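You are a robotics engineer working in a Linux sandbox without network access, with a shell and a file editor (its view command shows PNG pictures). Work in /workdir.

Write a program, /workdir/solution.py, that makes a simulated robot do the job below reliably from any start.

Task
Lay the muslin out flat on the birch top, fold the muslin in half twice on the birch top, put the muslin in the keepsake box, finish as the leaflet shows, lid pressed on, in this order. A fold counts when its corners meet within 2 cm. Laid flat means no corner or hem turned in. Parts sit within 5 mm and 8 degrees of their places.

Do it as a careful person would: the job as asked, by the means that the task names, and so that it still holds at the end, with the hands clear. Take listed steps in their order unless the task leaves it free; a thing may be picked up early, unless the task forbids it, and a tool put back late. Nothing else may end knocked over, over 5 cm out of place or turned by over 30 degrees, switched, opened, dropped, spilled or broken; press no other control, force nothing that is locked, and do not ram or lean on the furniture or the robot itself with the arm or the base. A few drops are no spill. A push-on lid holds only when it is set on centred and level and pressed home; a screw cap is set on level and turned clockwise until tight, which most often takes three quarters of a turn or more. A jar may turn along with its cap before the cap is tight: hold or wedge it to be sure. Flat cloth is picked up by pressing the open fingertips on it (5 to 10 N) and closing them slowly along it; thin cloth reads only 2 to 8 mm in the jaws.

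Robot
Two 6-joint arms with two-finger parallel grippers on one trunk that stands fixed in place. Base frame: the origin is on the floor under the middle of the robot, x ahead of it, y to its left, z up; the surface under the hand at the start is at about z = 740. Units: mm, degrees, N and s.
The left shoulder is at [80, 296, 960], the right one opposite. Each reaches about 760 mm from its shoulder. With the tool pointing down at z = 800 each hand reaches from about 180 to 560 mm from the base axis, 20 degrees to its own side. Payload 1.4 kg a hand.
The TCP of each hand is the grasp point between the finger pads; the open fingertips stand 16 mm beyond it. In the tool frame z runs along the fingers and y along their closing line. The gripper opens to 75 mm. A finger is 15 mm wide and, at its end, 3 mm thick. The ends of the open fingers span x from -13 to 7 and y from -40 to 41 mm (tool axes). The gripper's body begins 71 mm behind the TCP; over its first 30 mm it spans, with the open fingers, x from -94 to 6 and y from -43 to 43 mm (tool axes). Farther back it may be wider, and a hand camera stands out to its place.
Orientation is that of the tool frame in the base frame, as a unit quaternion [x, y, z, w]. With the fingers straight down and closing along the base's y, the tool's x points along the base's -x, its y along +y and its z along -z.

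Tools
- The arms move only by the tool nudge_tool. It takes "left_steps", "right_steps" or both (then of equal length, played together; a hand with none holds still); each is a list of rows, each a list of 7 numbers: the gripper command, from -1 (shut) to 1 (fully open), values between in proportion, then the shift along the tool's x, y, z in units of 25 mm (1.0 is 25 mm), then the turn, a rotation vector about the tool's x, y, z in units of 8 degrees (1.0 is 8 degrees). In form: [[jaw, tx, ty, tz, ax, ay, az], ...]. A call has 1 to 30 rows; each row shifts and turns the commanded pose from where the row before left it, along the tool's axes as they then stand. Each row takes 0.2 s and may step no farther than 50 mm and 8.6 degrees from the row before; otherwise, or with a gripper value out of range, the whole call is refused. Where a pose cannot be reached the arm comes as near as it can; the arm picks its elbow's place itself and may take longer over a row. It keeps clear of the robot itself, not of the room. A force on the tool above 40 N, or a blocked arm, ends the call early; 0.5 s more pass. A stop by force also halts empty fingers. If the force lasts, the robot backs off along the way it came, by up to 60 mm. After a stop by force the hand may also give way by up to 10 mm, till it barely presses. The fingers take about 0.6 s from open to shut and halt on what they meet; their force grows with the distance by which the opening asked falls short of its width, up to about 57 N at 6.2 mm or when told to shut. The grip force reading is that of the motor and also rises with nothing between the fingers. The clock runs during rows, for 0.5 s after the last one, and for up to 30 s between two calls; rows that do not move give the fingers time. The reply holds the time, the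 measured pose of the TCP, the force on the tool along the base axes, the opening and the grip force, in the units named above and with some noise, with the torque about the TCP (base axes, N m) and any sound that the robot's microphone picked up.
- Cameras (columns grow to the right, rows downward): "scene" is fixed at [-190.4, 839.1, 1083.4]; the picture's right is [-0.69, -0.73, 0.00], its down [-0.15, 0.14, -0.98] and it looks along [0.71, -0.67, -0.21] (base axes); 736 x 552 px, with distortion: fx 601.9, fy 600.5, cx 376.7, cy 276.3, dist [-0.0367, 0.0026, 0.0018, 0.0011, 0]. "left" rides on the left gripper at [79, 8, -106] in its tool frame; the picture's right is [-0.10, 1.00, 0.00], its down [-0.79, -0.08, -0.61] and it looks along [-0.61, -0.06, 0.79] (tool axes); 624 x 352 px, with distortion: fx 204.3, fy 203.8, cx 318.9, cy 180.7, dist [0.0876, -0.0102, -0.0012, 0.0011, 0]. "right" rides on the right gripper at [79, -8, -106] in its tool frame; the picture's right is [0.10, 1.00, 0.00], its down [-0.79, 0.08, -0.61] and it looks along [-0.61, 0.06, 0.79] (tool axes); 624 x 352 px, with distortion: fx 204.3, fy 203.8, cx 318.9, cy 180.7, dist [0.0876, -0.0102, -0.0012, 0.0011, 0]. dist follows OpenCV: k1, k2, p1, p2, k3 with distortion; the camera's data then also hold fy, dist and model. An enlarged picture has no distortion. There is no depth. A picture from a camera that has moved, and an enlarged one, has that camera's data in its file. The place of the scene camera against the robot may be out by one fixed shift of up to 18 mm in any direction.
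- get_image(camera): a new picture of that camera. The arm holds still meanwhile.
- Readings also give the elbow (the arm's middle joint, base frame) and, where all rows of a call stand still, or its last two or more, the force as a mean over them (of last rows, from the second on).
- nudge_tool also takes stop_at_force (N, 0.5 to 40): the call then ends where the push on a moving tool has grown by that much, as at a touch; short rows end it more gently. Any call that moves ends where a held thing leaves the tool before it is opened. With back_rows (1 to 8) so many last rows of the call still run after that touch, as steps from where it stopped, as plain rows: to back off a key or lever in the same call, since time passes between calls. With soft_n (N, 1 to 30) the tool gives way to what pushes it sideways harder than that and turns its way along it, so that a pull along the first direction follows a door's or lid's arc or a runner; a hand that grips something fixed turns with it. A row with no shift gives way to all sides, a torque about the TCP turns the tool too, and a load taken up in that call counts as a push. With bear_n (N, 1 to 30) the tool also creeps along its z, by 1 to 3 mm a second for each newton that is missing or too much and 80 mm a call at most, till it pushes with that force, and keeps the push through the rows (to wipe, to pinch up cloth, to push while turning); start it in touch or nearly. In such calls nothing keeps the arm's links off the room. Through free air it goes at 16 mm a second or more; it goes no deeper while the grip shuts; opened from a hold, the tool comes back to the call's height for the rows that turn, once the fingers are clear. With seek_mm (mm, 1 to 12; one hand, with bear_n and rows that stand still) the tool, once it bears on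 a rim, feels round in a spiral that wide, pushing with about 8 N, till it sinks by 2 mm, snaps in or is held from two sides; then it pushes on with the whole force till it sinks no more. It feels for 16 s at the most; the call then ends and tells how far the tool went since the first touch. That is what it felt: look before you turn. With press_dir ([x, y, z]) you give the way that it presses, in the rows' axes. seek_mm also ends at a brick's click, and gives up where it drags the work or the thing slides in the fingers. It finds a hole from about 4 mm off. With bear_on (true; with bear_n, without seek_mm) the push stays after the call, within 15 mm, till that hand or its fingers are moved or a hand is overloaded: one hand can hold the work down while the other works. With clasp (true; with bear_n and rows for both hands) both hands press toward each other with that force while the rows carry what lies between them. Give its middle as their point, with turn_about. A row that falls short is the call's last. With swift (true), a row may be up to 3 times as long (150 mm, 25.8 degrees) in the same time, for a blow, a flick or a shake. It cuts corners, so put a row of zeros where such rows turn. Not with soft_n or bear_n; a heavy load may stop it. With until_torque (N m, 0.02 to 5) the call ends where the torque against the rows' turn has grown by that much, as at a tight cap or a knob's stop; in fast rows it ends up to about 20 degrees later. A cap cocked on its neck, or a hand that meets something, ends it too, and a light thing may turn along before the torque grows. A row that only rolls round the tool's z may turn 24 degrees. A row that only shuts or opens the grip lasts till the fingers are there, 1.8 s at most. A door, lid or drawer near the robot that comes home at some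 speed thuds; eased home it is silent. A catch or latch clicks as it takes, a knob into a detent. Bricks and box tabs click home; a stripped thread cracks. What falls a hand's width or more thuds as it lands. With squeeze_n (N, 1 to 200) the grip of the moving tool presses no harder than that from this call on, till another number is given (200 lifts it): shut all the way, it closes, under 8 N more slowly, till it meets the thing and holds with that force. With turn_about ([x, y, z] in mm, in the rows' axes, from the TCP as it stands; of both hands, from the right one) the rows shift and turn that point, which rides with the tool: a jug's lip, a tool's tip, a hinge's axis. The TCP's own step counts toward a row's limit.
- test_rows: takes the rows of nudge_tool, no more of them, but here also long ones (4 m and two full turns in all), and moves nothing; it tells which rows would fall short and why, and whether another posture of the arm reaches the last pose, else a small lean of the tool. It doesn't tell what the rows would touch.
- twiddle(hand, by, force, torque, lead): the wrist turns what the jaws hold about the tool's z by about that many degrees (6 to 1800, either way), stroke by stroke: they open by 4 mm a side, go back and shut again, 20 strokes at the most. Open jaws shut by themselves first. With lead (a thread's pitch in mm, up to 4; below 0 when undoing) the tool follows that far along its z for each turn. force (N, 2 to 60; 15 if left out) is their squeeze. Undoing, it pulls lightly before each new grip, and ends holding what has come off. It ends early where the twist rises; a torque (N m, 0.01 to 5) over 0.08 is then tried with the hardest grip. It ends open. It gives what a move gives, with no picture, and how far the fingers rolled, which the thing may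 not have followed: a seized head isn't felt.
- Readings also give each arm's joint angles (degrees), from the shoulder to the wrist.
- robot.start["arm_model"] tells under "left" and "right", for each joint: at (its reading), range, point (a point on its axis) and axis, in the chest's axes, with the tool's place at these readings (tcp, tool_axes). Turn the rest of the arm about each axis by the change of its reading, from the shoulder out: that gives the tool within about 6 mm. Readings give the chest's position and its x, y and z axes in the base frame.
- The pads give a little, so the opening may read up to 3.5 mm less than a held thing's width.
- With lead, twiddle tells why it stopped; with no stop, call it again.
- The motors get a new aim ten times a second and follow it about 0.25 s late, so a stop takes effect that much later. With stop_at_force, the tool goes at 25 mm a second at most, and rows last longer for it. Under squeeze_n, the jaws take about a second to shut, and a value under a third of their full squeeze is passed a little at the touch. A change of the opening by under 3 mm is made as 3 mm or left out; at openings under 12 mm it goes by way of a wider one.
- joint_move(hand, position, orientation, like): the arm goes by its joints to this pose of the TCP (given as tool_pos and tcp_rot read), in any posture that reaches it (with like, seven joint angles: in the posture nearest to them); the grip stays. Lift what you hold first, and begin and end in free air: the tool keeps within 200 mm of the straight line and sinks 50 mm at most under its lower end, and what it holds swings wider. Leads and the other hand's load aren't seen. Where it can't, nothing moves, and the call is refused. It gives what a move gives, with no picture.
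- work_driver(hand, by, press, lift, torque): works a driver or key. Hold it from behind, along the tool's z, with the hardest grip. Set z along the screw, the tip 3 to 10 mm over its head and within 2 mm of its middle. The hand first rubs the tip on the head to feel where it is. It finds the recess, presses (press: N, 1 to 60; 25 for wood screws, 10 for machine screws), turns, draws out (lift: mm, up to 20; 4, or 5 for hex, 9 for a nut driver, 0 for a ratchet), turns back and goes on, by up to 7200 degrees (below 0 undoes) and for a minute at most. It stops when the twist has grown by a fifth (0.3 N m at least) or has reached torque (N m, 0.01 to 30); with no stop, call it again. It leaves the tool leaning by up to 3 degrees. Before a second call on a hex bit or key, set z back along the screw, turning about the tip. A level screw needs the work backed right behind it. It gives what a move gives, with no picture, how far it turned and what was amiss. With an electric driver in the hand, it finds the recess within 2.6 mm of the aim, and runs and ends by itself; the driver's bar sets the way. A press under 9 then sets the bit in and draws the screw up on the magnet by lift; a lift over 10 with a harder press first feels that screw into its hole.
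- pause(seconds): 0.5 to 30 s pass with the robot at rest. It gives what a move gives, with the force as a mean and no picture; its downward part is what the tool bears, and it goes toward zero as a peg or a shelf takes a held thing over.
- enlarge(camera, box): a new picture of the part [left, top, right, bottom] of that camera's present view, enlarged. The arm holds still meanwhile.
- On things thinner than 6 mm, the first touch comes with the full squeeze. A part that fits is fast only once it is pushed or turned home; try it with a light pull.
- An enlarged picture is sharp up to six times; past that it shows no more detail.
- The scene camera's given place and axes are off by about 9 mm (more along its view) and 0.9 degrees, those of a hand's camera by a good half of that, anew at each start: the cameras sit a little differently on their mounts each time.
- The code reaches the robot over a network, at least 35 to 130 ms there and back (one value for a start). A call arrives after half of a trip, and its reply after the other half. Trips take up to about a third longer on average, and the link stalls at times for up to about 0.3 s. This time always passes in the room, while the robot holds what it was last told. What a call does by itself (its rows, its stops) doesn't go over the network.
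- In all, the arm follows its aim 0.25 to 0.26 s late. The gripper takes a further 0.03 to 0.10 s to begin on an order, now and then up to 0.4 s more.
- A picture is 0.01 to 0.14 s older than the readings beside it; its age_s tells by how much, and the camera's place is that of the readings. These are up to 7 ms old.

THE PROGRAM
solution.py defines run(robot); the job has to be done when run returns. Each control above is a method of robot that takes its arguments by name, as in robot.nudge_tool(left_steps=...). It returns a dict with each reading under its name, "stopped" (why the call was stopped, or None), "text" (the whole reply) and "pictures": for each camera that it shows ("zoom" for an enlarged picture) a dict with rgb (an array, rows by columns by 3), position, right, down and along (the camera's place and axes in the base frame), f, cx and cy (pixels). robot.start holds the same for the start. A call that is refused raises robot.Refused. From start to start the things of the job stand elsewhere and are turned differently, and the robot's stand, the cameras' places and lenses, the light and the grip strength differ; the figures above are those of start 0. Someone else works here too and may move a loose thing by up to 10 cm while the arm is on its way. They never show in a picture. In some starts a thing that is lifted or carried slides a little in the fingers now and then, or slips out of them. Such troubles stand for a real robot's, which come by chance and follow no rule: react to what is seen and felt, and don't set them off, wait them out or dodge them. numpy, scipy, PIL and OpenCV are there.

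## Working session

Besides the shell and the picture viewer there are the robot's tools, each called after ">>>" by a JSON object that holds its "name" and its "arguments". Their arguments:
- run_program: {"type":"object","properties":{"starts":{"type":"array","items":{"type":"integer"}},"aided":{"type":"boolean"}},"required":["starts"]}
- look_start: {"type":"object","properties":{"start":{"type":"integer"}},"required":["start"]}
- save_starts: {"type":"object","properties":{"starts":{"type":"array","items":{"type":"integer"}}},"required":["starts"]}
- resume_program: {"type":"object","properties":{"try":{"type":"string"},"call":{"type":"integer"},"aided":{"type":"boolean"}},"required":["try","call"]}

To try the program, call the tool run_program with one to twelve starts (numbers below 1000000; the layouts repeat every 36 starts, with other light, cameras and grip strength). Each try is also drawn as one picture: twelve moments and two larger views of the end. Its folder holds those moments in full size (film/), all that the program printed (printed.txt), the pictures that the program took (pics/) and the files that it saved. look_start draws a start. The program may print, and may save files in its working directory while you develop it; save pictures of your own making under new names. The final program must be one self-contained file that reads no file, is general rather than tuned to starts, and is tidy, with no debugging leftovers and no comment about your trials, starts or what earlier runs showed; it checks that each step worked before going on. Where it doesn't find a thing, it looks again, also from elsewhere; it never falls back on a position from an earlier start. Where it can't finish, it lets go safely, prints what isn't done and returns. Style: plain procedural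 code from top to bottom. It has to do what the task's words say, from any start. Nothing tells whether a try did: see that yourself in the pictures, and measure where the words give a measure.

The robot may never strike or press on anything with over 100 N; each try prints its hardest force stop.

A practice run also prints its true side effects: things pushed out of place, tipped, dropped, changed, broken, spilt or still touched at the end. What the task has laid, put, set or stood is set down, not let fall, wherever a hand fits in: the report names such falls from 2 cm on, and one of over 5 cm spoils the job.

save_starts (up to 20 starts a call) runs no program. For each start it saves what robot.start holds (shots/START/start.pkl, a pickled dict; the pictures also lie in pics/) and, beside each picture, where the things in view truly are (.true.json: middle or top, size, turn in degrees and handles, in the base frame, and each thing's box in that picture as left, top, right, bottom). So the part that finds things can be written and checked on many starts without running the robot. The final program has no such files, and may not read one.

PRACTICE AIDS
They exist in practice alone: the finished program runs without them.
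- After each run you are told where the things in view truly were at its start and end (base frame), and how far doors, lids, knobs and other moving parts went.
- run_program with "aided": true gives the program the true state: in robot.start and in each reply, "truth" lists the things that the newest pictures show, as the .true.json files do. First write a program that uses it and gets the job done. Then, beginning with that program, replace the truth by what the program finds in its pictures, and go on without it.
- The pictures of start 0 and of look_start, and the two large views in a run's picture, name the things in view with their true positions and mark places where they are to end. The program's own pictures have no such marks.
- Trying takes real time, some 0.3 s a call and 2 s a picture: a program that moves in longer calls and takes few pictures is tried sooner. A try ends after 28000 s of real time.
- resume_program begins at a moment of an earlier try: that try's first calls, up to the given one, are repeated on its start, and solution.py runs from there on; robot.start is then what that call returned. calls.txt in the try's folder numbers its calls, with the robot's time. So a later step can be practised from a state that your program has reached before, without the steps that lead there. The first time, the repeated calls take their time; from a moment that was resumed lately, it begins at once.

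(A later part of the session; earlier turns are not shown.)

```bash
cd /workdir && ls && wc -l src/*.py && cat dev/e66.py
```

```text
__pycache__
dev
pics
runs
shots
solution.py
src
start0
  284 src/p1_arm.py
  285 src/p2_see.py
  423 src/p3_cloth.py
  383 src/p4_parts.py
  222 src/p5_brink.py
   96 src/p6_job.py
 1693 total
LOOKS = 15
DBG['extra'] = []
def true_corners(): return np.array(DBG['truth']['muslin']['own_corners'], float)
def note_uncurl(hand, spot, inward):
    C = true_corners(); i = np.argmin(distance(C, spot)); d = C[i] - ends_at(hand)
    say('   UNCURL', hand, i, 'open', opening(hand), 'ends z %.1f' % (ends_at(hand)[2] - 740), 'corner in %.0f up %.0f' % (d @ inward, d[2]))
def table_of(r):
    views, edge = r
    if is_square(edge):
        C = true_corners(); pose, size = rectangle(edge); out = []
        for (end, h), (p, _, gap) in corners(edge).items():
            i = np.argmin(distance(C, p)); out.append('%d:%d,%d,%d(%.0f)' % (i, *np.round((C[i] - p) @ pose[1] * [-end, -SIDE[h], 1]), gap))
        say('   STATE', *out)
logged('see_muslin', table_of)
def main(robot):
    begin(robot); calibrate(); STATE['home'] = THINGS['box']; clear_lane(); find_brink()
    try: edge = flatten()
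    except RuntimeError:
        edge = see_muslin()[1]
        if not is_square(edge): return
    for _ in range(3):
        fold_once(edge); edge = see_muslin()[1]
        if not is_square(edge): break
    if not folded(edge, 1, 0): return
    mark('strip'); park('right')
    edge, yaw = fold_again(edge)
    if folded(edge, 2, yaw): stow_muslin(edge, yaw); stowed()
```

```bash
cd /workdir && cat src/p5_brink.py
```

```text
# ---------------------------------------------------------------- folding at the table's edge

SCOOP_UP = [(62, -8, 75), (52, -40, 75), (10, -40, 75), (9, -3, 75), (7, -1, 18)]
FOLD_UP = [(0, 16, 1), (.03, 31, 1), (.08, 47, .96), (.14, 61, .84), (.22, 74, .64), (.31, 84, .36), (.4, 91, .04), (.5, 94, -.3)]
HOLD = 64.                                          # how far from the first crease the strip's end is held
FOLD_OVER = [(.58, 90, 26), (.66, 84, 34), (.74, 76, 43), (.82, 66, 51), (.89, 55, 57), (.95, 42, 57), (1, 24, 57)]
STOW_UP = [(0, 20, 1), (15, 60, .85), (35, 110, .5), (50, 170, .2), (60, 245, 0)]
STOW_DOWN = [(-10, 245, 0), (-55, 215, -5), (-65, 175, -10), (-50, 142, -15), (-27, 112, -20), (1, 85, -25), (29, 60, -25),
             (53, 42, -25), (67, 30, -25)]


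def brink(along, out=0.):
    """A point at the table's left edge, or that far beyond it."""
    return placed([along, out, 0], STATE['brink'])


def find_brink():
    """Finds the table's left edge, where the light top gives way to the darker floor."""
    STATE['brink'] = STATE['home'][0] + [-145, 165, 0], turn(30 * Z)
    view = look('left', brink(110, -40), 20, 200)
    grid = ground((110, 0), (160, 120), 0, 1.)
    level = cv2.GaussianBlur(np.log(sample(view['rgb'][..., 1], project(view, placed(grid, STATE['brink']))) + .05), (0, 0), 1.5)
    points = grid[np.arange(len(grid)), np.argmin(np.gradient(level, axis=1), 1), :2]
    slope, offset = theilslopes(points[:, 1], points[:, 0], method='joint')[:2]
    say('   brink', slope, offset, np.median(abs(points @ [-slope, 1] - offset)))
    if np.median(abs(points @ [-slope, 1] - offset)) > 3:
        raise RuntimeError("the table's edge was not found")
    STATE['brink'] = brink(0, offset), turn((30 + bearing([1, slope])) * Z)


def watch_muslin(spot):
    """The muslin's outline, as the left hand sees it from two sides of that spot."""
    return muslin_outline([look('left', spot, azimuth('left', spot) / 2 + splay, 190) for splay in (-45, 15)], spot)


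def folded(edge, folds, yaw, slack=22):
    """Whether the outline is that of the muslin folded in half so many times."""
    if edge is None:
        return False
    excess = rectangle(edge, yaw)[1] - [MUSLIN / 2, MUSLIN / folds]
    return np.all(abs(excess) < slack) and spread(edge) > .4 / folds


def drag_muslin(spot, goal, spin):
    """Presses both fingers on the muslin at that spot and slides all its layers to the goal, turning them by spin."""
    options = [(yaw, pitch) for yaw in range(-120, 91, 5) for pitch in (8, -6, -20)]
    for yaw, pitch in sorted(options, key=lambda option: abs(option[0] + spin / 2 + 65) - 2 * option[1]):
        first, last = pinch_pose('left', spot, yaw, pitch), pinch_pose('left', goal, yaw + spin, pitch)
        if first and last and all(reachable('left', between(first, last, part)) for part in (.25, .5, .75)):
            break
    else:
        return False
    near = first[0] + 14 * Z, first[1]
    move('left', raised('left', first, 80), near, jaw=66)
    home_in({'left': near}, 2)
    press_down({'left': first})
    log = []
    for part in [*np.linspace(0, 1, 2 + int(max(distance(spot, goal) / 18, abs(spin) / 8))), 1, 1, 1]:
        position, rotation = corrected('left', between(first, last, part), 1)
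        log.append(round(np.degrees(np.arcsin(where('left')[1][2, 1])), 1))
        move('left', (at_height(position, where('left')[0][2] - 21), rotation), step=3.5)
        if part == 1 and distance(where('left')[0], last[0]) < 3:
            break
    say('   dragged', yaw, pitch, round(spin), where('left')[0] - last[0], turn_vector(where('left')[1] @ last[1].T), 'slopes', np.array(log))
    lift(['left'], 80, step=20)
    return True


def draw_muslin(edge, folds, yaw, lead, goal, goal_yaw):
    """Drags the folded muslin, which faces about along yaw, till it faces along goal_yaw with its point lead at the goal.

    That point is reckoned from the opposite one, since what hangs over the table's edge looks shorter than it is.
    """
    for attempt in range(8):
        if not folded(edge, folds, yaw, 35):
            break
        (middle, rotation), size = rectangle(edge, yaw)
        point = middle + rotation[:, :2] @ (([MUSLIN / 2 + 4, MUSLIN / folds + 8] - size / 2) * lead)
        yaw = bearing(rotation[:, 0])
        spin = wrap(goal_yaw - yaw)
        off = np.r_[((point - goal) @ STATE['brink'][1])[:2], spin]
        say('   off', off, size)
        if np.all(abs(off) < np.multiply([12, 5, 7], 1 + attempt / 6)):
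            return edge
        spin, way = (np.clip(spin, -70, 70), 0 * X) if abs(spin) > 45 else (spin, goal + turn(spin * Z) @ (middle - point) - middle)
        ahead = (folds == 1) * np.sign(way @ rotation[:, 1]) * rotation[:, 1]
        if not any(drag_muslin(middle + run * ahead, middle + way + turn(spin * Z) @ (run * ahead), spin) for run in (60, 30, 0)):
            break
        edge, yaw = watch_muslin(middle + way), yaw + spin
    return None


def tipped(ends, lean, stance):
    """The left hand's pose with its fingers' ends there, leant to the right about the way that it faces."""
    yaw, pitch = stance[1:3]
    rotation = turn(lean * heading(yaw)) @ downward(yaw, pitch)
    return ends - rotation @ [0, 0, FINGERTIP], rotation


def scooping(spot, stance, out, z, width):
    """The leant pose, opened that wide, in which the lower finger's end is so far beyond and above that spot."""
    z = max(z, 16 + 75 * np.sin(np.radians(stance[3])))
    position, rotation = tipped(spot + out * heading(stance[1] + 90) + z * Z, stance[3], stance)
    return position + width / 2 * np.sign(rotation[2, 1]) * rotation[:, 1], rotation


def choose_stance(depth, way_on, wanted):
    """Where along the edge, and with what yaw, pitch and lean, the left hand can take an overhang and go on from it.

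    The muslin's middle, which lies depth from the edge, must be clear of the trunk, and its side clear of the box.
    """
    options = [(along, yaw, pitch, lean) for along in range(55, 106, 10) for yaw in range(6, 31, 4)
               for pitch in range(0, 26, 5) for lean in (-56, -50, -42, -34)]
    for stance in sorted(options, key=lambda stance: np.linalg.norm(np.subtract(stance, wanted) / [15, 6, 10, 6])):
        along, yaw = stance[:2]
        poses = [scooping(brink(along), stance, *step) for step in SCOOP_UP]
        poses += [tipped(brink(along) - back * heading(yaw + 90) + z * Z, lean, stance) for back, z, lean in way_on]
        room = along + 2.7 * (yaw - 30) < 82 and (brink(along) - depth * heading(yaw + 90))[0] > TRUNK_FRONT + 40
        if room and all(reachable('left', pose, 4) for pose in poses):
            return stance
    raise RuntimeError("the table's edge is out of reach")


def take_overhang(point, stance):
    """Lifts the overhang on one finger, where the line through that point crosses the edge, and shuts the other on it."""
    out, beyond = heading(stance[1] + 90), STATE['brink'][1][:, 1]
    spot = point + (brink(0) - point) @ beyond / (out @ beyond) * out
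    aside, below, under, level, shut = (scooping(spot, stance, *step) for step in SCOOP_UP)
    move('left', leaning('left', *tipped(spot + 45 * out + 50 * Z, .6 * stance[3], stance)), aside, below, jaw=75, step=20)
    home_in({'left': below}, 2); closeup('left', 130)
    move('left', corrected('left', under, 1), step=8); closeup('left', 130)
    move('left', corrected('left', level, 1), step=8); closeup('left', 130)
    for part in np.linspace(0, 1, 4)[1:]:
        move('left', corrected('left', between(level, shut, part), 1), jaw=75 + part * (SCOOP_UP[-1][2] - 75), step=6)
    closeup('left', 130)
    grip(['left'], 0); closeup('left', 130); say('   took', opening('left'), (ends_at('left') - spot) @ turn(stance[1] * Z), stance); muslin('took')
    if holding('left') and opening('left') < 8:
        return True
    grip(['left'], 30)
    shift('left', 50 * out + 30 * Z, step=15)
    lift(['left'], 70)
    return False


def strip_end(guess, axes, side):
    """Looks down on the strip's left (1) or right (-1) end. Gives the point that is to be held there, or to lie there."""
    edge = muslin_outline([picture('left')], guess)
    if edge is None:
        return guess
    local = (edge - guess) @ axes
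    beside = local[(abs(side * local[:, 1] + 25) < 15) & (abs(local[:, 0] + HOLD) < 25), 0]
    end = local[(abs(local[:, 0] - 35) < 20) & (abs(local[:, 1]) < 25), 1]
    say('   end', side, len(beside), len(end), [np.median(beside) + HOLD, np.median(end)], 'at', guess)
    return guess + axes @ [np.median(beside) + HOLD, np.median(end), 0] if min(len(beside), len(end)) > 8 else guess


def strip_ends(edge, yaw):
    """The points of the strip's left and right end that lie on the line along which it is held."""
    found = corners(edge, yaw)
    return [found[-1, hand][0] + HOLD * unit(found[1, hand][0] - found[-1, hand][0]) for hand in HANDS]


def fold_again(edge):
    """Draws the strip's left end over the table's edge, takes it there, and turns it over onto the right end.

    Gives the outline that the muslin has then, and the way that it faces.
    """
    stance = choose_stance(110, [(222 * part, z, lean) for part, z, lean in FOLD_OVER], (70, 26, 12, -52))
    along, yaw, pitch, lean = stance
    length = distance(*strip_ends(edge, 0))
    for _ in range(3):
        edge = draw_muslin(edge, 1, yaw / 2, (0, 1), brink(along, 31), yaw)
        if edge is None:
            break
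        left, right = strip_ends(edge, yaw)
        axes = turn((bearing(left - right) - 90) * Z)
        stance = along, bearing(axes[:, 0]), pitch, lean
        if take_overhang(left, stance):
            start = at_height(placed(FINGERTIP * Z, where('left')), TABLE)
            lap = np.array([(start - left) @ axes[:, 0], length - (start - right) @ axes[:, 1] + 3, 0])

            def arc(end, way):
                return [leaning('left', *tipped(start + part * (end + axes @ lap - start) + z * Z, angle, stance))
                        for part, z, angle in way]

            play({'left': arc(right, [(part, z, share * lean) for part, z, share in FOLD_UP] + FOLD_OVER[:3])}, rest=2); muslin('mid')
            right = strip_end(right, axes, -1); closeup('left', 300)
            poses = arc(right, FOLD_OVER[3:])
            play({'left': poses})
            home_in({'left': poses[-1]}, 1.5); muslin('down'); closeup('left', 200); picture('left'); DBG['axes'] = axes; say('   ends', left, right, 'length', length, 'seen lap', (left - start) @ axes[:, 1], 'lap', lap, 'start', start, 'final', ends_at('left'), 'yaw', stance[1])
            let_go(['left'], -axes[:, 1])
            return watch_muslin(right + 68 * axes[:, 1]), stance[1]
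        edge = watch_muslin((left + right) / 2)
    return None, yaw


def stow_muslin(edge, yaw):
    """Draws the packet's four corners over the table's edge, takes them together, and lays the packet in the box."""
    stance = choose_stance(56, [(back, z, -40 * share) for back, z, share in STOW_UP], (55, 26, 12, -52))
    facing = stance[1] + 135
    for _ in range(3):
        edge, yaw = draw_muslin(edge, 2, yaw, (1, -1), brink(stance[0], 44), facing), facing
        if edge is None:
            break
        corner, inward, _ = corners(edge, facing)[1, 'right']
        stance = stance[0], bearing(inward) + 90, *stance[2:]
        if take_overhang(corner, stance):
            start = placed(FINGERTIP * Z, where('left'))
            play({'left': [leaning('left', *tipped(start + back * inward + z * Z, share * stance[3], stance))
                           for back, z, share in STOW_UP]}, rest=2); muslin('hung'); closeup('left', 300)
            way = 0, bearing(THINGS['box'][1][:, 0]) + 45, 15
            move('left', *(leaning('left', *tipped(THINGS['box'][0] + run * heading(way[1] + 90) + z * Z, lean, way))
                           for run, z, lean in STOW_DOWN), step=22); muslin('laid'); closeup('left', 300)
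            held = holding('left')
            grip(['left'], 30)
            shift('left', 12 * heading(way[1] + 90) + 25 * Z, step=10)
            lift(['left'], 90, step=30)
            return held
        edge = watch_muslin(corner + 96 * inward)
    return False
```

```bash
cd /workdir && cat src/p3_cloth.py
```

```text
# ---------------------------------------------------------------- room for the hands

MUSLIN = 271.
HAND_BODY = np.array([[-44, 0, z] + 50 * heading(a) for a in range(0, 360, 30) for z in (-71, -120, -166)]
                     + [[x, y, z] for x in (55, 100) for y in (-28, 28) for z in (-95, -125)])
FINGER_PROFILE = [(6, -70), (6, 16), (-5, 16), (-39, -24), (-55, -35), (-94, -46)]
FINGER = np.vstack([np.linspace([a[0], 0, a[1]], [b[0], 0, b[1]], 9) for a, b in zip(FINGER_PROFILE, FINGER_PROFILE[1:])])
BLOCKS = [('box', (101 * x, 101 * y, 35), (4 + 100 * abs(y), 4 + 100 * abs(x), 35)) for x, y in ((1, 0), (-1, 0), (0, 1), (0, -1))]
BLOCKS += [(name, (0, 0, SIZE[name][2] / 2), np.divide(SIZE[name], 2)) for name in ('lid', 'tray', 'tin', 'brick')]


def clear(pose, width=56, margin=10, taken=None):
    """Whether a hand in that pose stays off the wall, the leaflets and all things but the one to be taken."""
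    points = placed(np.vstack([HAND_BODY, FINGER + (width / 2 + 2) * Y, FINGER - (width / 2 + 2) * Y]), pose)
    ahead, left, up = (points - STATE['home'][0]).T
    if np.any((left < margin - 812 + 34 * (up > 170)) | (ahead > 265 + up / 2)):
        return False
    return not any(np.all(abs((points - THINGS[name][0]) @ THINGS[name][1] - middle) < np.add(half, margin), 1).any()
                   for name, middle, half in BLOCKS if name != taken and name in THINGS)


def apart(poses):
    left, right = (placed(np.vstack([HAND_BODY, [[0, -30, FINGERTIP], [0, 30, FINGERTIP]]]), poses[hand]) for hand in HANDS)
    return np.linalg.norm(left[:, None] - right, axis=-1).min() > 45


def lane(forward=0., left=0., z=TABLE):
    """A point of the free lane between box and lid, measured from the middle of its near end."""
    return at_height(STATE['lane'] + [forward, left, 0], z)


# ---------------------------------------------------------------- seeing the muslin

def muslin_outline(views, middle):
    """Points 2 mm apart round the part of the table that some view shows green and none shows bare."""
    grid = ground(middle, (640, 840), TABLE + 2, 1.5)
    pixels = [project(view, grid) for view in views]
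    green, wood = (np.any([sample(colour(view, name), at) > 0 for view, at in zip(views, pixels)], 0)
                   for name in ('green', 'wood'))
    mask = cv2.morphologyEx(np.uint8(green & ~wood), cv2.MORPH_OPEN, np.ones((3, 3), np.uint8))
    contours = cv2.findContours(mask, cv2.RETR_EXTERNAL, cv2.CHAIN_APPROX_NONE)[0]
    if not contours or max(map(cv2.contourArea, contours)) < 1500:
        return None
    cells = max(contours, key=cv2.contourArea)[:, 0]
    points = grid[cells[:, 1], cells[:, 0], :2]
    points = (points + np.roll(points, 1, 0) + np.roll(points, -1, 0)) / 3
    run = np.r_[0, np.cumsum(distance(points[1:], points[:-1]))]
    along = np.arange(0, run[-1], 2)
    return np.stack([np.interp(along, run, points[:, 0]), np.interp(along, run, points[:, 1]), 0 * along + TABLE], 1)


def see_muslin():
    for height, aside in ((1020, 150), (1100, 260)):
        move_both({hand: leaning(hand, lane(120, aside * SIDE[hand], height), downward(-80 * SIDE[hand], 12))
                   for hand in HANDS}, jaw=75, rest=2)
        views = [picture(hand) for hand in HANDS]
        edge = muslin_outline(views, lane(120))
        if edge is not None:
            grid = ground(lane(300), (200, 500), TABLE + 5, 5.)
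            pink = np.any([sample(colour(view, 'pink'), project(view, grid)) > 0 for view in views], 0)
            STATE['shirt'] = grid[cv2.erode(np.uint8(pink), np.ones((2, 2), np.uint8)) > 0]
            return views, edge
    raise RuntimeError('the muslin is not to be seen')


def spread(edge):
    """The share of the muslin's area that its outline covers."""
    return cv2.contourArea(np.float32(edge[:, :2])) / MUSLIN ** 2


def tips(views, edge):
    """The outline's tips: place, way inward, and doubt that it is a free corner, which is sharp and unshaded."""
    def angles(steps):
        a, b = ((np.roll(edge, s, 0) - edge)[:, :2] @ [1, 1j] for s in (steps, -steps))
        return np.degrees(np.angle(a / b)) % 360, np.angle(a / abs(a) + b / abs(b), deg=True)

    (wide, inward), (fine, _) = angles(15), angles(5)
    if np.mean(wide) > 180:
        wide, fine = 360 - wide, 360 - fine
    sharpest = np.min([np.roll(wide + fine, s) for s in range(-12, 13)], 0)
    grid = ground(edge.mean(0), (460, 460), TABLE + 2, 2.)
    mask = cv2.fillPoly(np.zeros(grid.shape[:2], np.uint8), [np.int32((edge - grid[0, 0])[:, 1::-1] / 2 + .5)], 1)
    inside = grid[cv2.erode(mask, np.ones((5, 5), np.uint8)) > 0]
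    levels = [sample(view['rgb'][..., 1], project(view, inside)) for view in views]
    light = np.min([level / (np.percentile(level, 70) + .01) for level in levels], 0)
    found = []
    for i in np.nonzero((wide + fine == sharpest) & (wide < 140))[0]:
        shade = 1 - np.percentile(np.r_[light[distance(inside, edge[i]) < 40], 1], 5)
        doubt = max(wide[i] - 95, 0) / 20 + max(fine[i] - 120, 0) / 30 + 3 * np.clip(shade - .1, 0, .5)
        found.append((edge[i], heading(inward[i]), doubt))
    return found


def rectangle(edge, about=0.):
    """The pose, with a yaw near that given, and the length and width of the rectangle that encloses the outline."""
    middle, size, yaw = cv2.minAreaRect(np.float32(edge[:, :2]))
    size = np.array(size if abs(wrap(yaw - about, 180)) < 45 else size[::-1])
    return (at_height(middle, TABLE), turn((about + wrap(yaw - about, 90)) * Z)), size


def corners(edge, about=0.):
    """Where the outline's four sides would meet: place, way inward, and how far the outline falls short of it."""
    pose, size = rectangle(edge, about)
    local, sides, found = ((edge - pose[0]) @ pose[1])[:, :2], {}, {}
    for axis in (0, 1):
        for sign in (-1, 1):
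            points = local[(sign * local[:, axis] > size[axis] / 4) & (abs(local[:, 1 - axis]) < size[1 - axis] * .4)]
            line = cv2.fitLine(np.float32(points), cv2.DIST_L1, 0, .01, .01).ravel()
            sides[axis, sign] = np.cross([*line[2:], 1], [*(line[2:] + line[:2]), 1])
    for end in (-1, 1):
        for hand in HANDS:
            meeting = np.cross(sides[0, end], sides[1, SIDE[hand]])
            point, inward = placed([*meeting[:2] / meeting[2], 0], pose), -unit(pose[1] @ [end, SIDE[hand], 0])
            found[end, hand] = point, inward, np.min((edge - point) @ inward)
    return found


def is_square(edge):
    size = rectangle(edge)[1]
    return spread(edge) > .85 and size.min() > MUSLIN - 20 and size.max() < MUSLIN + 25


# ---------------------------------------------------------------- handling the muslin

LAY = [(70, 296), (45, 294), (22, 290), (8, 284), (0, 278), (0, 274), (0, 272), (0, 272), (0, 272), (25, 265),
       (50, 258), (78, 249), (106, 236), (135, 217), (163, 192), (191, 162), (219, 131), (247, 99), (275, 68)]
LEAN = 30.
SCOOP = 1.4
LOOKS = 30
UNCURL = [(3, 20, 15), (15, 42, 35), (32, 60, 58), (50, 75, 75), (32, 58, 60), (16, 38, 45), (2, 18, 40)]
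FIRST_FOLD = [(0, 165), (0, 165), (0, 151), (12, 143), (30, 137), (50, 131), (70, 124), (90, 115), (110, 103),
              (130, 88), (150, 69), (170, 47), (186, 27)]


def pinch_pose(hand, spot, yaw, pitch, roll=0):
    rotation = downward(yaw, pitch, roll)
    pose = spot - rotation @ [np.clip(pitch, -5, 5), 0, FINGERTIP], rotation
    fits = reachable(hand, pose, 5) and reachable(hand, (pose[0] + 25 * Z, rotation), 2) and clear(pose)
    return pose if fits and np.all(distance(STATE['shirt'], spot) > 45) else None


def corner_pinch(hand, tip, yaw, pitch, depth):
    """The pose in which one finger lands inside that tip and the other, a little lower, beyond its edge."""
    point, inward = tip[:2]
    side = np.sign(heading(yaw + 90) @ inward)
    return pinch_pose(hand, point + 20 * inward + (depth - 14) * side * heading(yaw + 90), yaw, pitch, SCOOP * side)


def facing_poses(pose_for, axis=90.):
    """Of the poses that pose_for(hand, yaw, pitch) offers, those in which the hands best face each other."""
    options = {}
    for hand in HANDS:
        tries = [(2 * splay ** 2 + pitch ** 2, pose_for(hand, axis - 90 - 88 * SIDE[hand] + splay, pitch))
                 for splay in (-45, -30, -15, 0, 15, 30, 45) for pitch in range(8, 45, 6)]
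        options[hand] = [option for option in tries if option[1]]
    pairs = [(a + b, {'left': left, 'right': right}) for a, left in options['left'] for b, right in options['right']]
    return next((poses for _, poses in sorted(pairs, key=lambda pair: pair[0]) if apart(poses)), None)


def pair_poses(ends, depth):
    return facing_poses(lambda hand, yaw, pitch: corner_pinch(hand, ends[hand], yaw, pitch, depth),
                        bearing(ends['left'][0] - ends['right'][0]))


def single_pose(hand, spot, inward, scoop=0):
    """The most upright pose with the fingers' ends at that spot, closing about along inward; scoop dips the outer one."""
    tries = [(splay, pitch, flip) for splay in (0, -15, 15, -30, 30) for pitch in range(-16, 41, 8) for flip in (-90, 90)]
    for splay, pitch, flip in sorted(tries, key=lambda option: 9 * option[0] ** 2 + option[1] ** 2):
        yaw = bearing(inward) + flip + splay
        pose = abs(wrap(yaw - azimuth(hand, spot))) < 100 and pinch_pose(hand, spot, yaw, pitch, -scoop * flip / 90)
        if pose:
            return pose
    return None


def holding(hand):
    return JAW[hand] == 0 and opening(hand) > .5


def lift(hands, height, **options):
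    return move_both({hand: raised(hand, aimed(hand), height) for hand in hands}, **options)


def press_down(poses):
    """Lowers the hands onto the table at these poses, and keeps them true to them until they press on it."""
    heights = []
    while len(heights) < 4 or len(heights) < 11 and np.any(np.subtract(heights[-4], heights[-1]) > 2):
        aims = {}
        for hand, pose in poses.items():
            position, rotation = corrected(hand, pose)
            aims[hand] = at_height(position, max(aimed(hand)[0][2] - 9, where(hand)[0][2] - 16)), rotation
        move_both(aims, step=6)
        heights.append([where(hand)[0][2] for hand in poses])


def close_slowly(hands, gap=0):
    """Shuts the fingers in the smallest steps that they can make, so that all layers under them come along."""
    width, last = JAW[next(iter(hands))], max(gap, 12)
    steps = np.r_[np.linspace(width, last, int((width - last) / 3.1) + 1)[1:], gap]
    JAW.update(dict.fromkeys(hands, float(gap)))
    send({hand: [[step / 37.5 - 1, 0, 0, 0, 0, 0, 0] for step in steps] for hand in hands})


def pinch(poses, width=38.):
    """Presses the open fingertips on the cloth and closes them along it. True if every hand holds some."""
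    near = {hand: (position + 14 * Z, rotation) for hand, (position, rotation) in poses.items()}
    move_both({hand: raised(hand, pose, 100) for hand, pose in poses.items()}, jaw=width)
    if move_both(near, step=25):
        home_in(near, 2, 2)
        aims = {hand: aimed(hand) for hand in poses}
        press_down(poses)
        close_slowly(poses)
        move_both(aims, step=12)
    if all(map(holding, poses)):
        return True
    grip(poses, 45)
    lift(poses, 110, step=30)
    return False


def let_go(hands, away):
    """Opens the fingers a little and draws them off the cloth that way and up."""
    grip(hands, 30)
    paths = {}
    for hand in hands:
        position, rotation = aimed(hand)
        paths[hand] = [leaning(hand, position + run * away + rise * Z, rotation)
                       for run, rise in ((8, 6), (16, 14), (22, 26), (25, 45), (25, 75), (25, 110))]
    play(paths)


def abreast(middle, half, lean=0., axis=90.):
    """Poses of the hands facing each other across middle, with the fingers leant forward as far as they can be."""
    poses, least = {}, int(np.clip((120 - half) * .55, 8, 42))
    for hand in HANDS:
        point, yaw = middle + SIDE[hand] * half * heading(axis), axis - 90 - 85 * SIDE[hand]
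        tries = ((point, turn(-angle * heading(axis)) @ downward(yaw, pitch)) for angle in np.linspace(lean, 0, 12)
                 for pitch in range(least, least + (23 if point[2] < 800 and not lean else 1), 2))
        poses[hand] = (next((pose for pose in tries if reachable(hand, pose, 5)), None)
                       or leaning(hand, point, downward(yaw, least)))
    return poses


def glide(poses, **options):
    return play({hand: [pair[hand] for pair in poses] for hand in HANDS}, **options)


def span():
    return distance(where('left')[0], where('right')[0])


def hang(tension):
    """Lifts the muslin and draws the hands apart until it is taut between them. Gives half of their distance."""
    lift(HANDS, 45)
    first = {hand: aimed(hand) for hand in HANDS}
    start, axis = (first['left'][0] + first['right'][0]) / 2, bearing(first['left'][0] - first['right'][0])
    half, end, poses = min(span() / 2, 120), lane(215, 0, TABLE + 292), []
    last = abreast(end, half)
    for part in np.linspace(0, 1, 11)[1:]:
        middle = at_height(start + part * (end - start), start[2] + part ** .6 * (end[2] - start[2]))
        poses.append({hand: leaning(hand, middle + SIDE[hand] * half * heading(axis + part * (90 - axis)),
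                                    between(first[hand], last[hand], part)[1]) for hand in HANDS})
    glide(poses, rest=1)
    lag = min(2 * half - span(), 0)
    while half < 136 and 2 * half - span() < tension + lag and all(map(holding, HANDS)):
        half += 5
        move_both(abreast(end, half))
    return span() / 2


def lay(half):
    """Lets the hanging muslin down while the hands draw it toward the robot, so that its lower hem trails."""
    glide([abreast(lane(335 - run, 0, TABLE + z), half, LEAN * np.clip((run - 100) / 120, 0, 1)) for run, z in LAY])
    poses = abreast(lane(39, 0, TABLE + 44), half - 4, LEAN)
    move_both(poses, step=15)
    home_in(poses, 4, 1)
    let_go(HANDS, -X)


def best_pair(views, edge, dice, avoid, depth):
    """Pinch poses on the two tips that most likely are neighbouring corners, and the side where the cloth lies."""
    found, options = tips(views, edge), []
    for left in found:
        for right in found:
            gap = left[0] - right[0]
            length = np.linalg.norm(gap)
            if not 70 < length < 300 or abs(bearing(gap) - 90) > 85:
                continue
            across = np.cross(edge - left[0], gap)[:, 2] / length
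            trail = np.sign(across.mean())
            cost = (left[2] + right[2] + min(across.max(), -across.min()) / 30 + abs(bearing(gap) - 90) / 90
                    + min(abs(length - 262) / 35, 2.5) + dice() + avoid.get(trail, 0))
            options.append((cost, {'left': left, 'right': right}, trail))
    for _, ends, trail in sorted(options, key=lambda option: option[0]):
        poses = pair_poses(ends, depth)
        if poses:
            return poses, trail
    return None, 0


def drop_in_lane(hand):
    """Carries what one hand holds of the muslin over the lane and lets it down there."""
    rotation = downward(-40 * SIDE[hand])
    lift([hand], 150)
    move(hand, *(leaning(hand, lane(x, y * SIDE[hand], z), rotation)
                 for x, y, z in ((200, 0, 1080), (220, -30, 1020), (160, 20, 900), (60, 70, 790))), step=30)
    let_go([hand], 0 * X)


def nearer_hand(point):
    """The hand on that point's side of the lane; the other one is moved out of its way."""
    hand = HANDS[int(point[1] < lane()[1])]
    park(HANDS[hand == 'left'])
    return hand


def fetch_muslin(views, edge, dice, depth):
    """Takes the muslin by one tip and brings it into the lane."""
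    for point, inward, _ in sorted(tips(views, edge), key=lambda tip: tip[2] + distance(tip[0], lane(130)) / 100 + dice()):
        hand = nearer_hand(point)
        pose = single_pose(hand, point + (8 + depth) * inward, inward, SCOOP)
        if pose:
            return pinch({hand: pose}) and drop_in_lane(hand)
    raise RuntimeError('the muslin lies out of reach')


def shake_out(edge, poses):
    """Hangs the muslin between the hands and lays it down again. True if both hands kept their hold."""
    if not pinch(poses):
        return False
    half = hang(8 if is_square(edge) else 12)
    held = [hand for hand in HANDS if holding(hand)]
    if len(held) == 2:
        lay(half)
    elif held:
        park(HANDS[held[0] == 'left'], jaw=75)
        drop_in_lane(held[0])
    return len(held) == 2


def leant_out(hand, ends, rotation, inward, lean):
    """The pose with the fingers' ends there, leant against inward by that angle or as far as the arm allows."""
    tries = (turn(angle * np.cross(inward, Z)) @ rotation for angle in np.linspace(lean, 0, 20))
    poses = [(ends - axes @ [0, 0, FINGERTIP], axes) for axes in tries]
    return next((pose for pose in poses if reachable(hand, pose, 4)), None) or leaning(hand, *poses[-1])


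def uncurl(hand, spot, inward):
    """Takes a near corner by its faces, if it stands up at that spot, and bends it back until it lies flat."""
    pose = pinch_pose(hand, spot, bearing(inward) + 90 * SIDE[hand], -6, -7 * SIDE[hand])
    if not pose:
        return
    near = pose[0] + 16 * Z, pose[1]
    if move(hand, raised(hand, pose, 70), near, jaw=66, step=30):
        home_in({hand: near}, 2, 2)
        press_down({hand: pose})
        shift(hand, 9 * Z, step=9); closeup(hand, 45)
        grip([hand], 0); closeup(hand, 45); note_uncurl(hand, spot, inward)
    if holding(hand):
        start = at_height(placed(FINGERTIP * Z, where(hand)), TABLE)
        poses = [leant_out(hand, start + run * inward + z * Z, pose[1], inward, lean) for run, z, lean in UNCURL]
        move(hand, *poses[:4], step=18, rest=2); closeup(hand, 90)
        move(hand, *poses[4:], step=18)
        home_in({hand: poses[-1]}, 3, 1)
        let_go([hand], -inward)
    else:
        lift([hand], 90, jaw=45)


def in_lane(edge):
    middle, rotation = rectangle(edge)[0]
    return np.all(abs(middle - lane(160)) < [45, 35, 1]) and abs(bearing(rotation[:, 0])) < 16


def flatten(stuck=0):
    """Works on the muslin until it lies flat in the lane, and gives its outline then."""
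    dice, before, uncurled, near_cost = np.random.default_rng(stuck), 0, False, 1.5
    for attempt in range(LOOKS):
        views, edge = see_muslin()
        stuck, before = stuck + 1 if spread(edge) < before + .04 else stuck * (attempt == 0), spread(edge)
        poses = None
        if is_square(edge):
            found = corners(edge)
            turned = [key for key in found if found[key][2] > 6.5 + attempt * .25]
            if not uncurled and any(found[-1, hand][2] > 4 for hand in HANDS):
                for hand in HANDS:
                    point, inward, gap = found[-1, hand]
                    if gap > 4:
                        uncurl(hand, point + gap * inward, inward)
                uncurled = True
                continue
            if not turned and spread(edge) > .965 - attempt * .001 and in_lane(edge):
                return edge
            poses = pair_poses({hand: (point + max(gap - 6, 0) * inward, inward)
                                for hand in HANDS for point, inward, gap in [found[1, hand]]}, 8)
        depth = 6 + 20 * (stuck > 1 and stuck % 2 == 0 and spread(edge) < .7)
        poses = poses or best_pair(views, edge, lambda: dice.random() * min(stuck, 3), {1: near_cost}, depth)[0]
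        if not poses or stuck % 5 == 4 and spread(edge) < .7:
            fetch_muslin(views, edge, dice.random, depth)
        elif shake_out(edge, poses):
            near_cost, uncurled = 2.5, False
    raise RuntimeError('the muslin does not lie flat')


def fold_once(edge):
    """Lifts the muslin by its middle line, so that it hangs double, and lays it down. True if the hands kept hold."""
    found = corners(edge)
    spots = {hand: (found[-1, hand][0] + found[1, hand][0]) / 2 for hand in HANDS}
    across = unit(spots['left'] - spots['right'])
    poses = facing_poses(lambda hand, yaw, pitch: pinch_pose(hand, spots[hand] - 14 * SIDE[hand] * across, yaw, pitch),
                         bearing(across))
    if not poses or not pinch(poses):
        return False
    half, middle = span() / 2 + 3, (spots['left'] + spots['right']) / 2
    move_both(abreast(middle + 60 * Z, half, 0, bearing(across)), step=25)
    glide([abreast(middle + part * (lane(230) - middle) + z * Z, half, 0, 90 + (1 - part) * (bearing(across) - 90))
           for part, z in ((0, 100), (.1, 135), (.4, 160), (.7, 165))]
          + [abreast(lane(230 - run, 0, TABLE + z), half) for run, z in FIRST_FOLD])
    held = all(map(holding, HANDS))
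    let_go(HANDS, -X)
    return held
```

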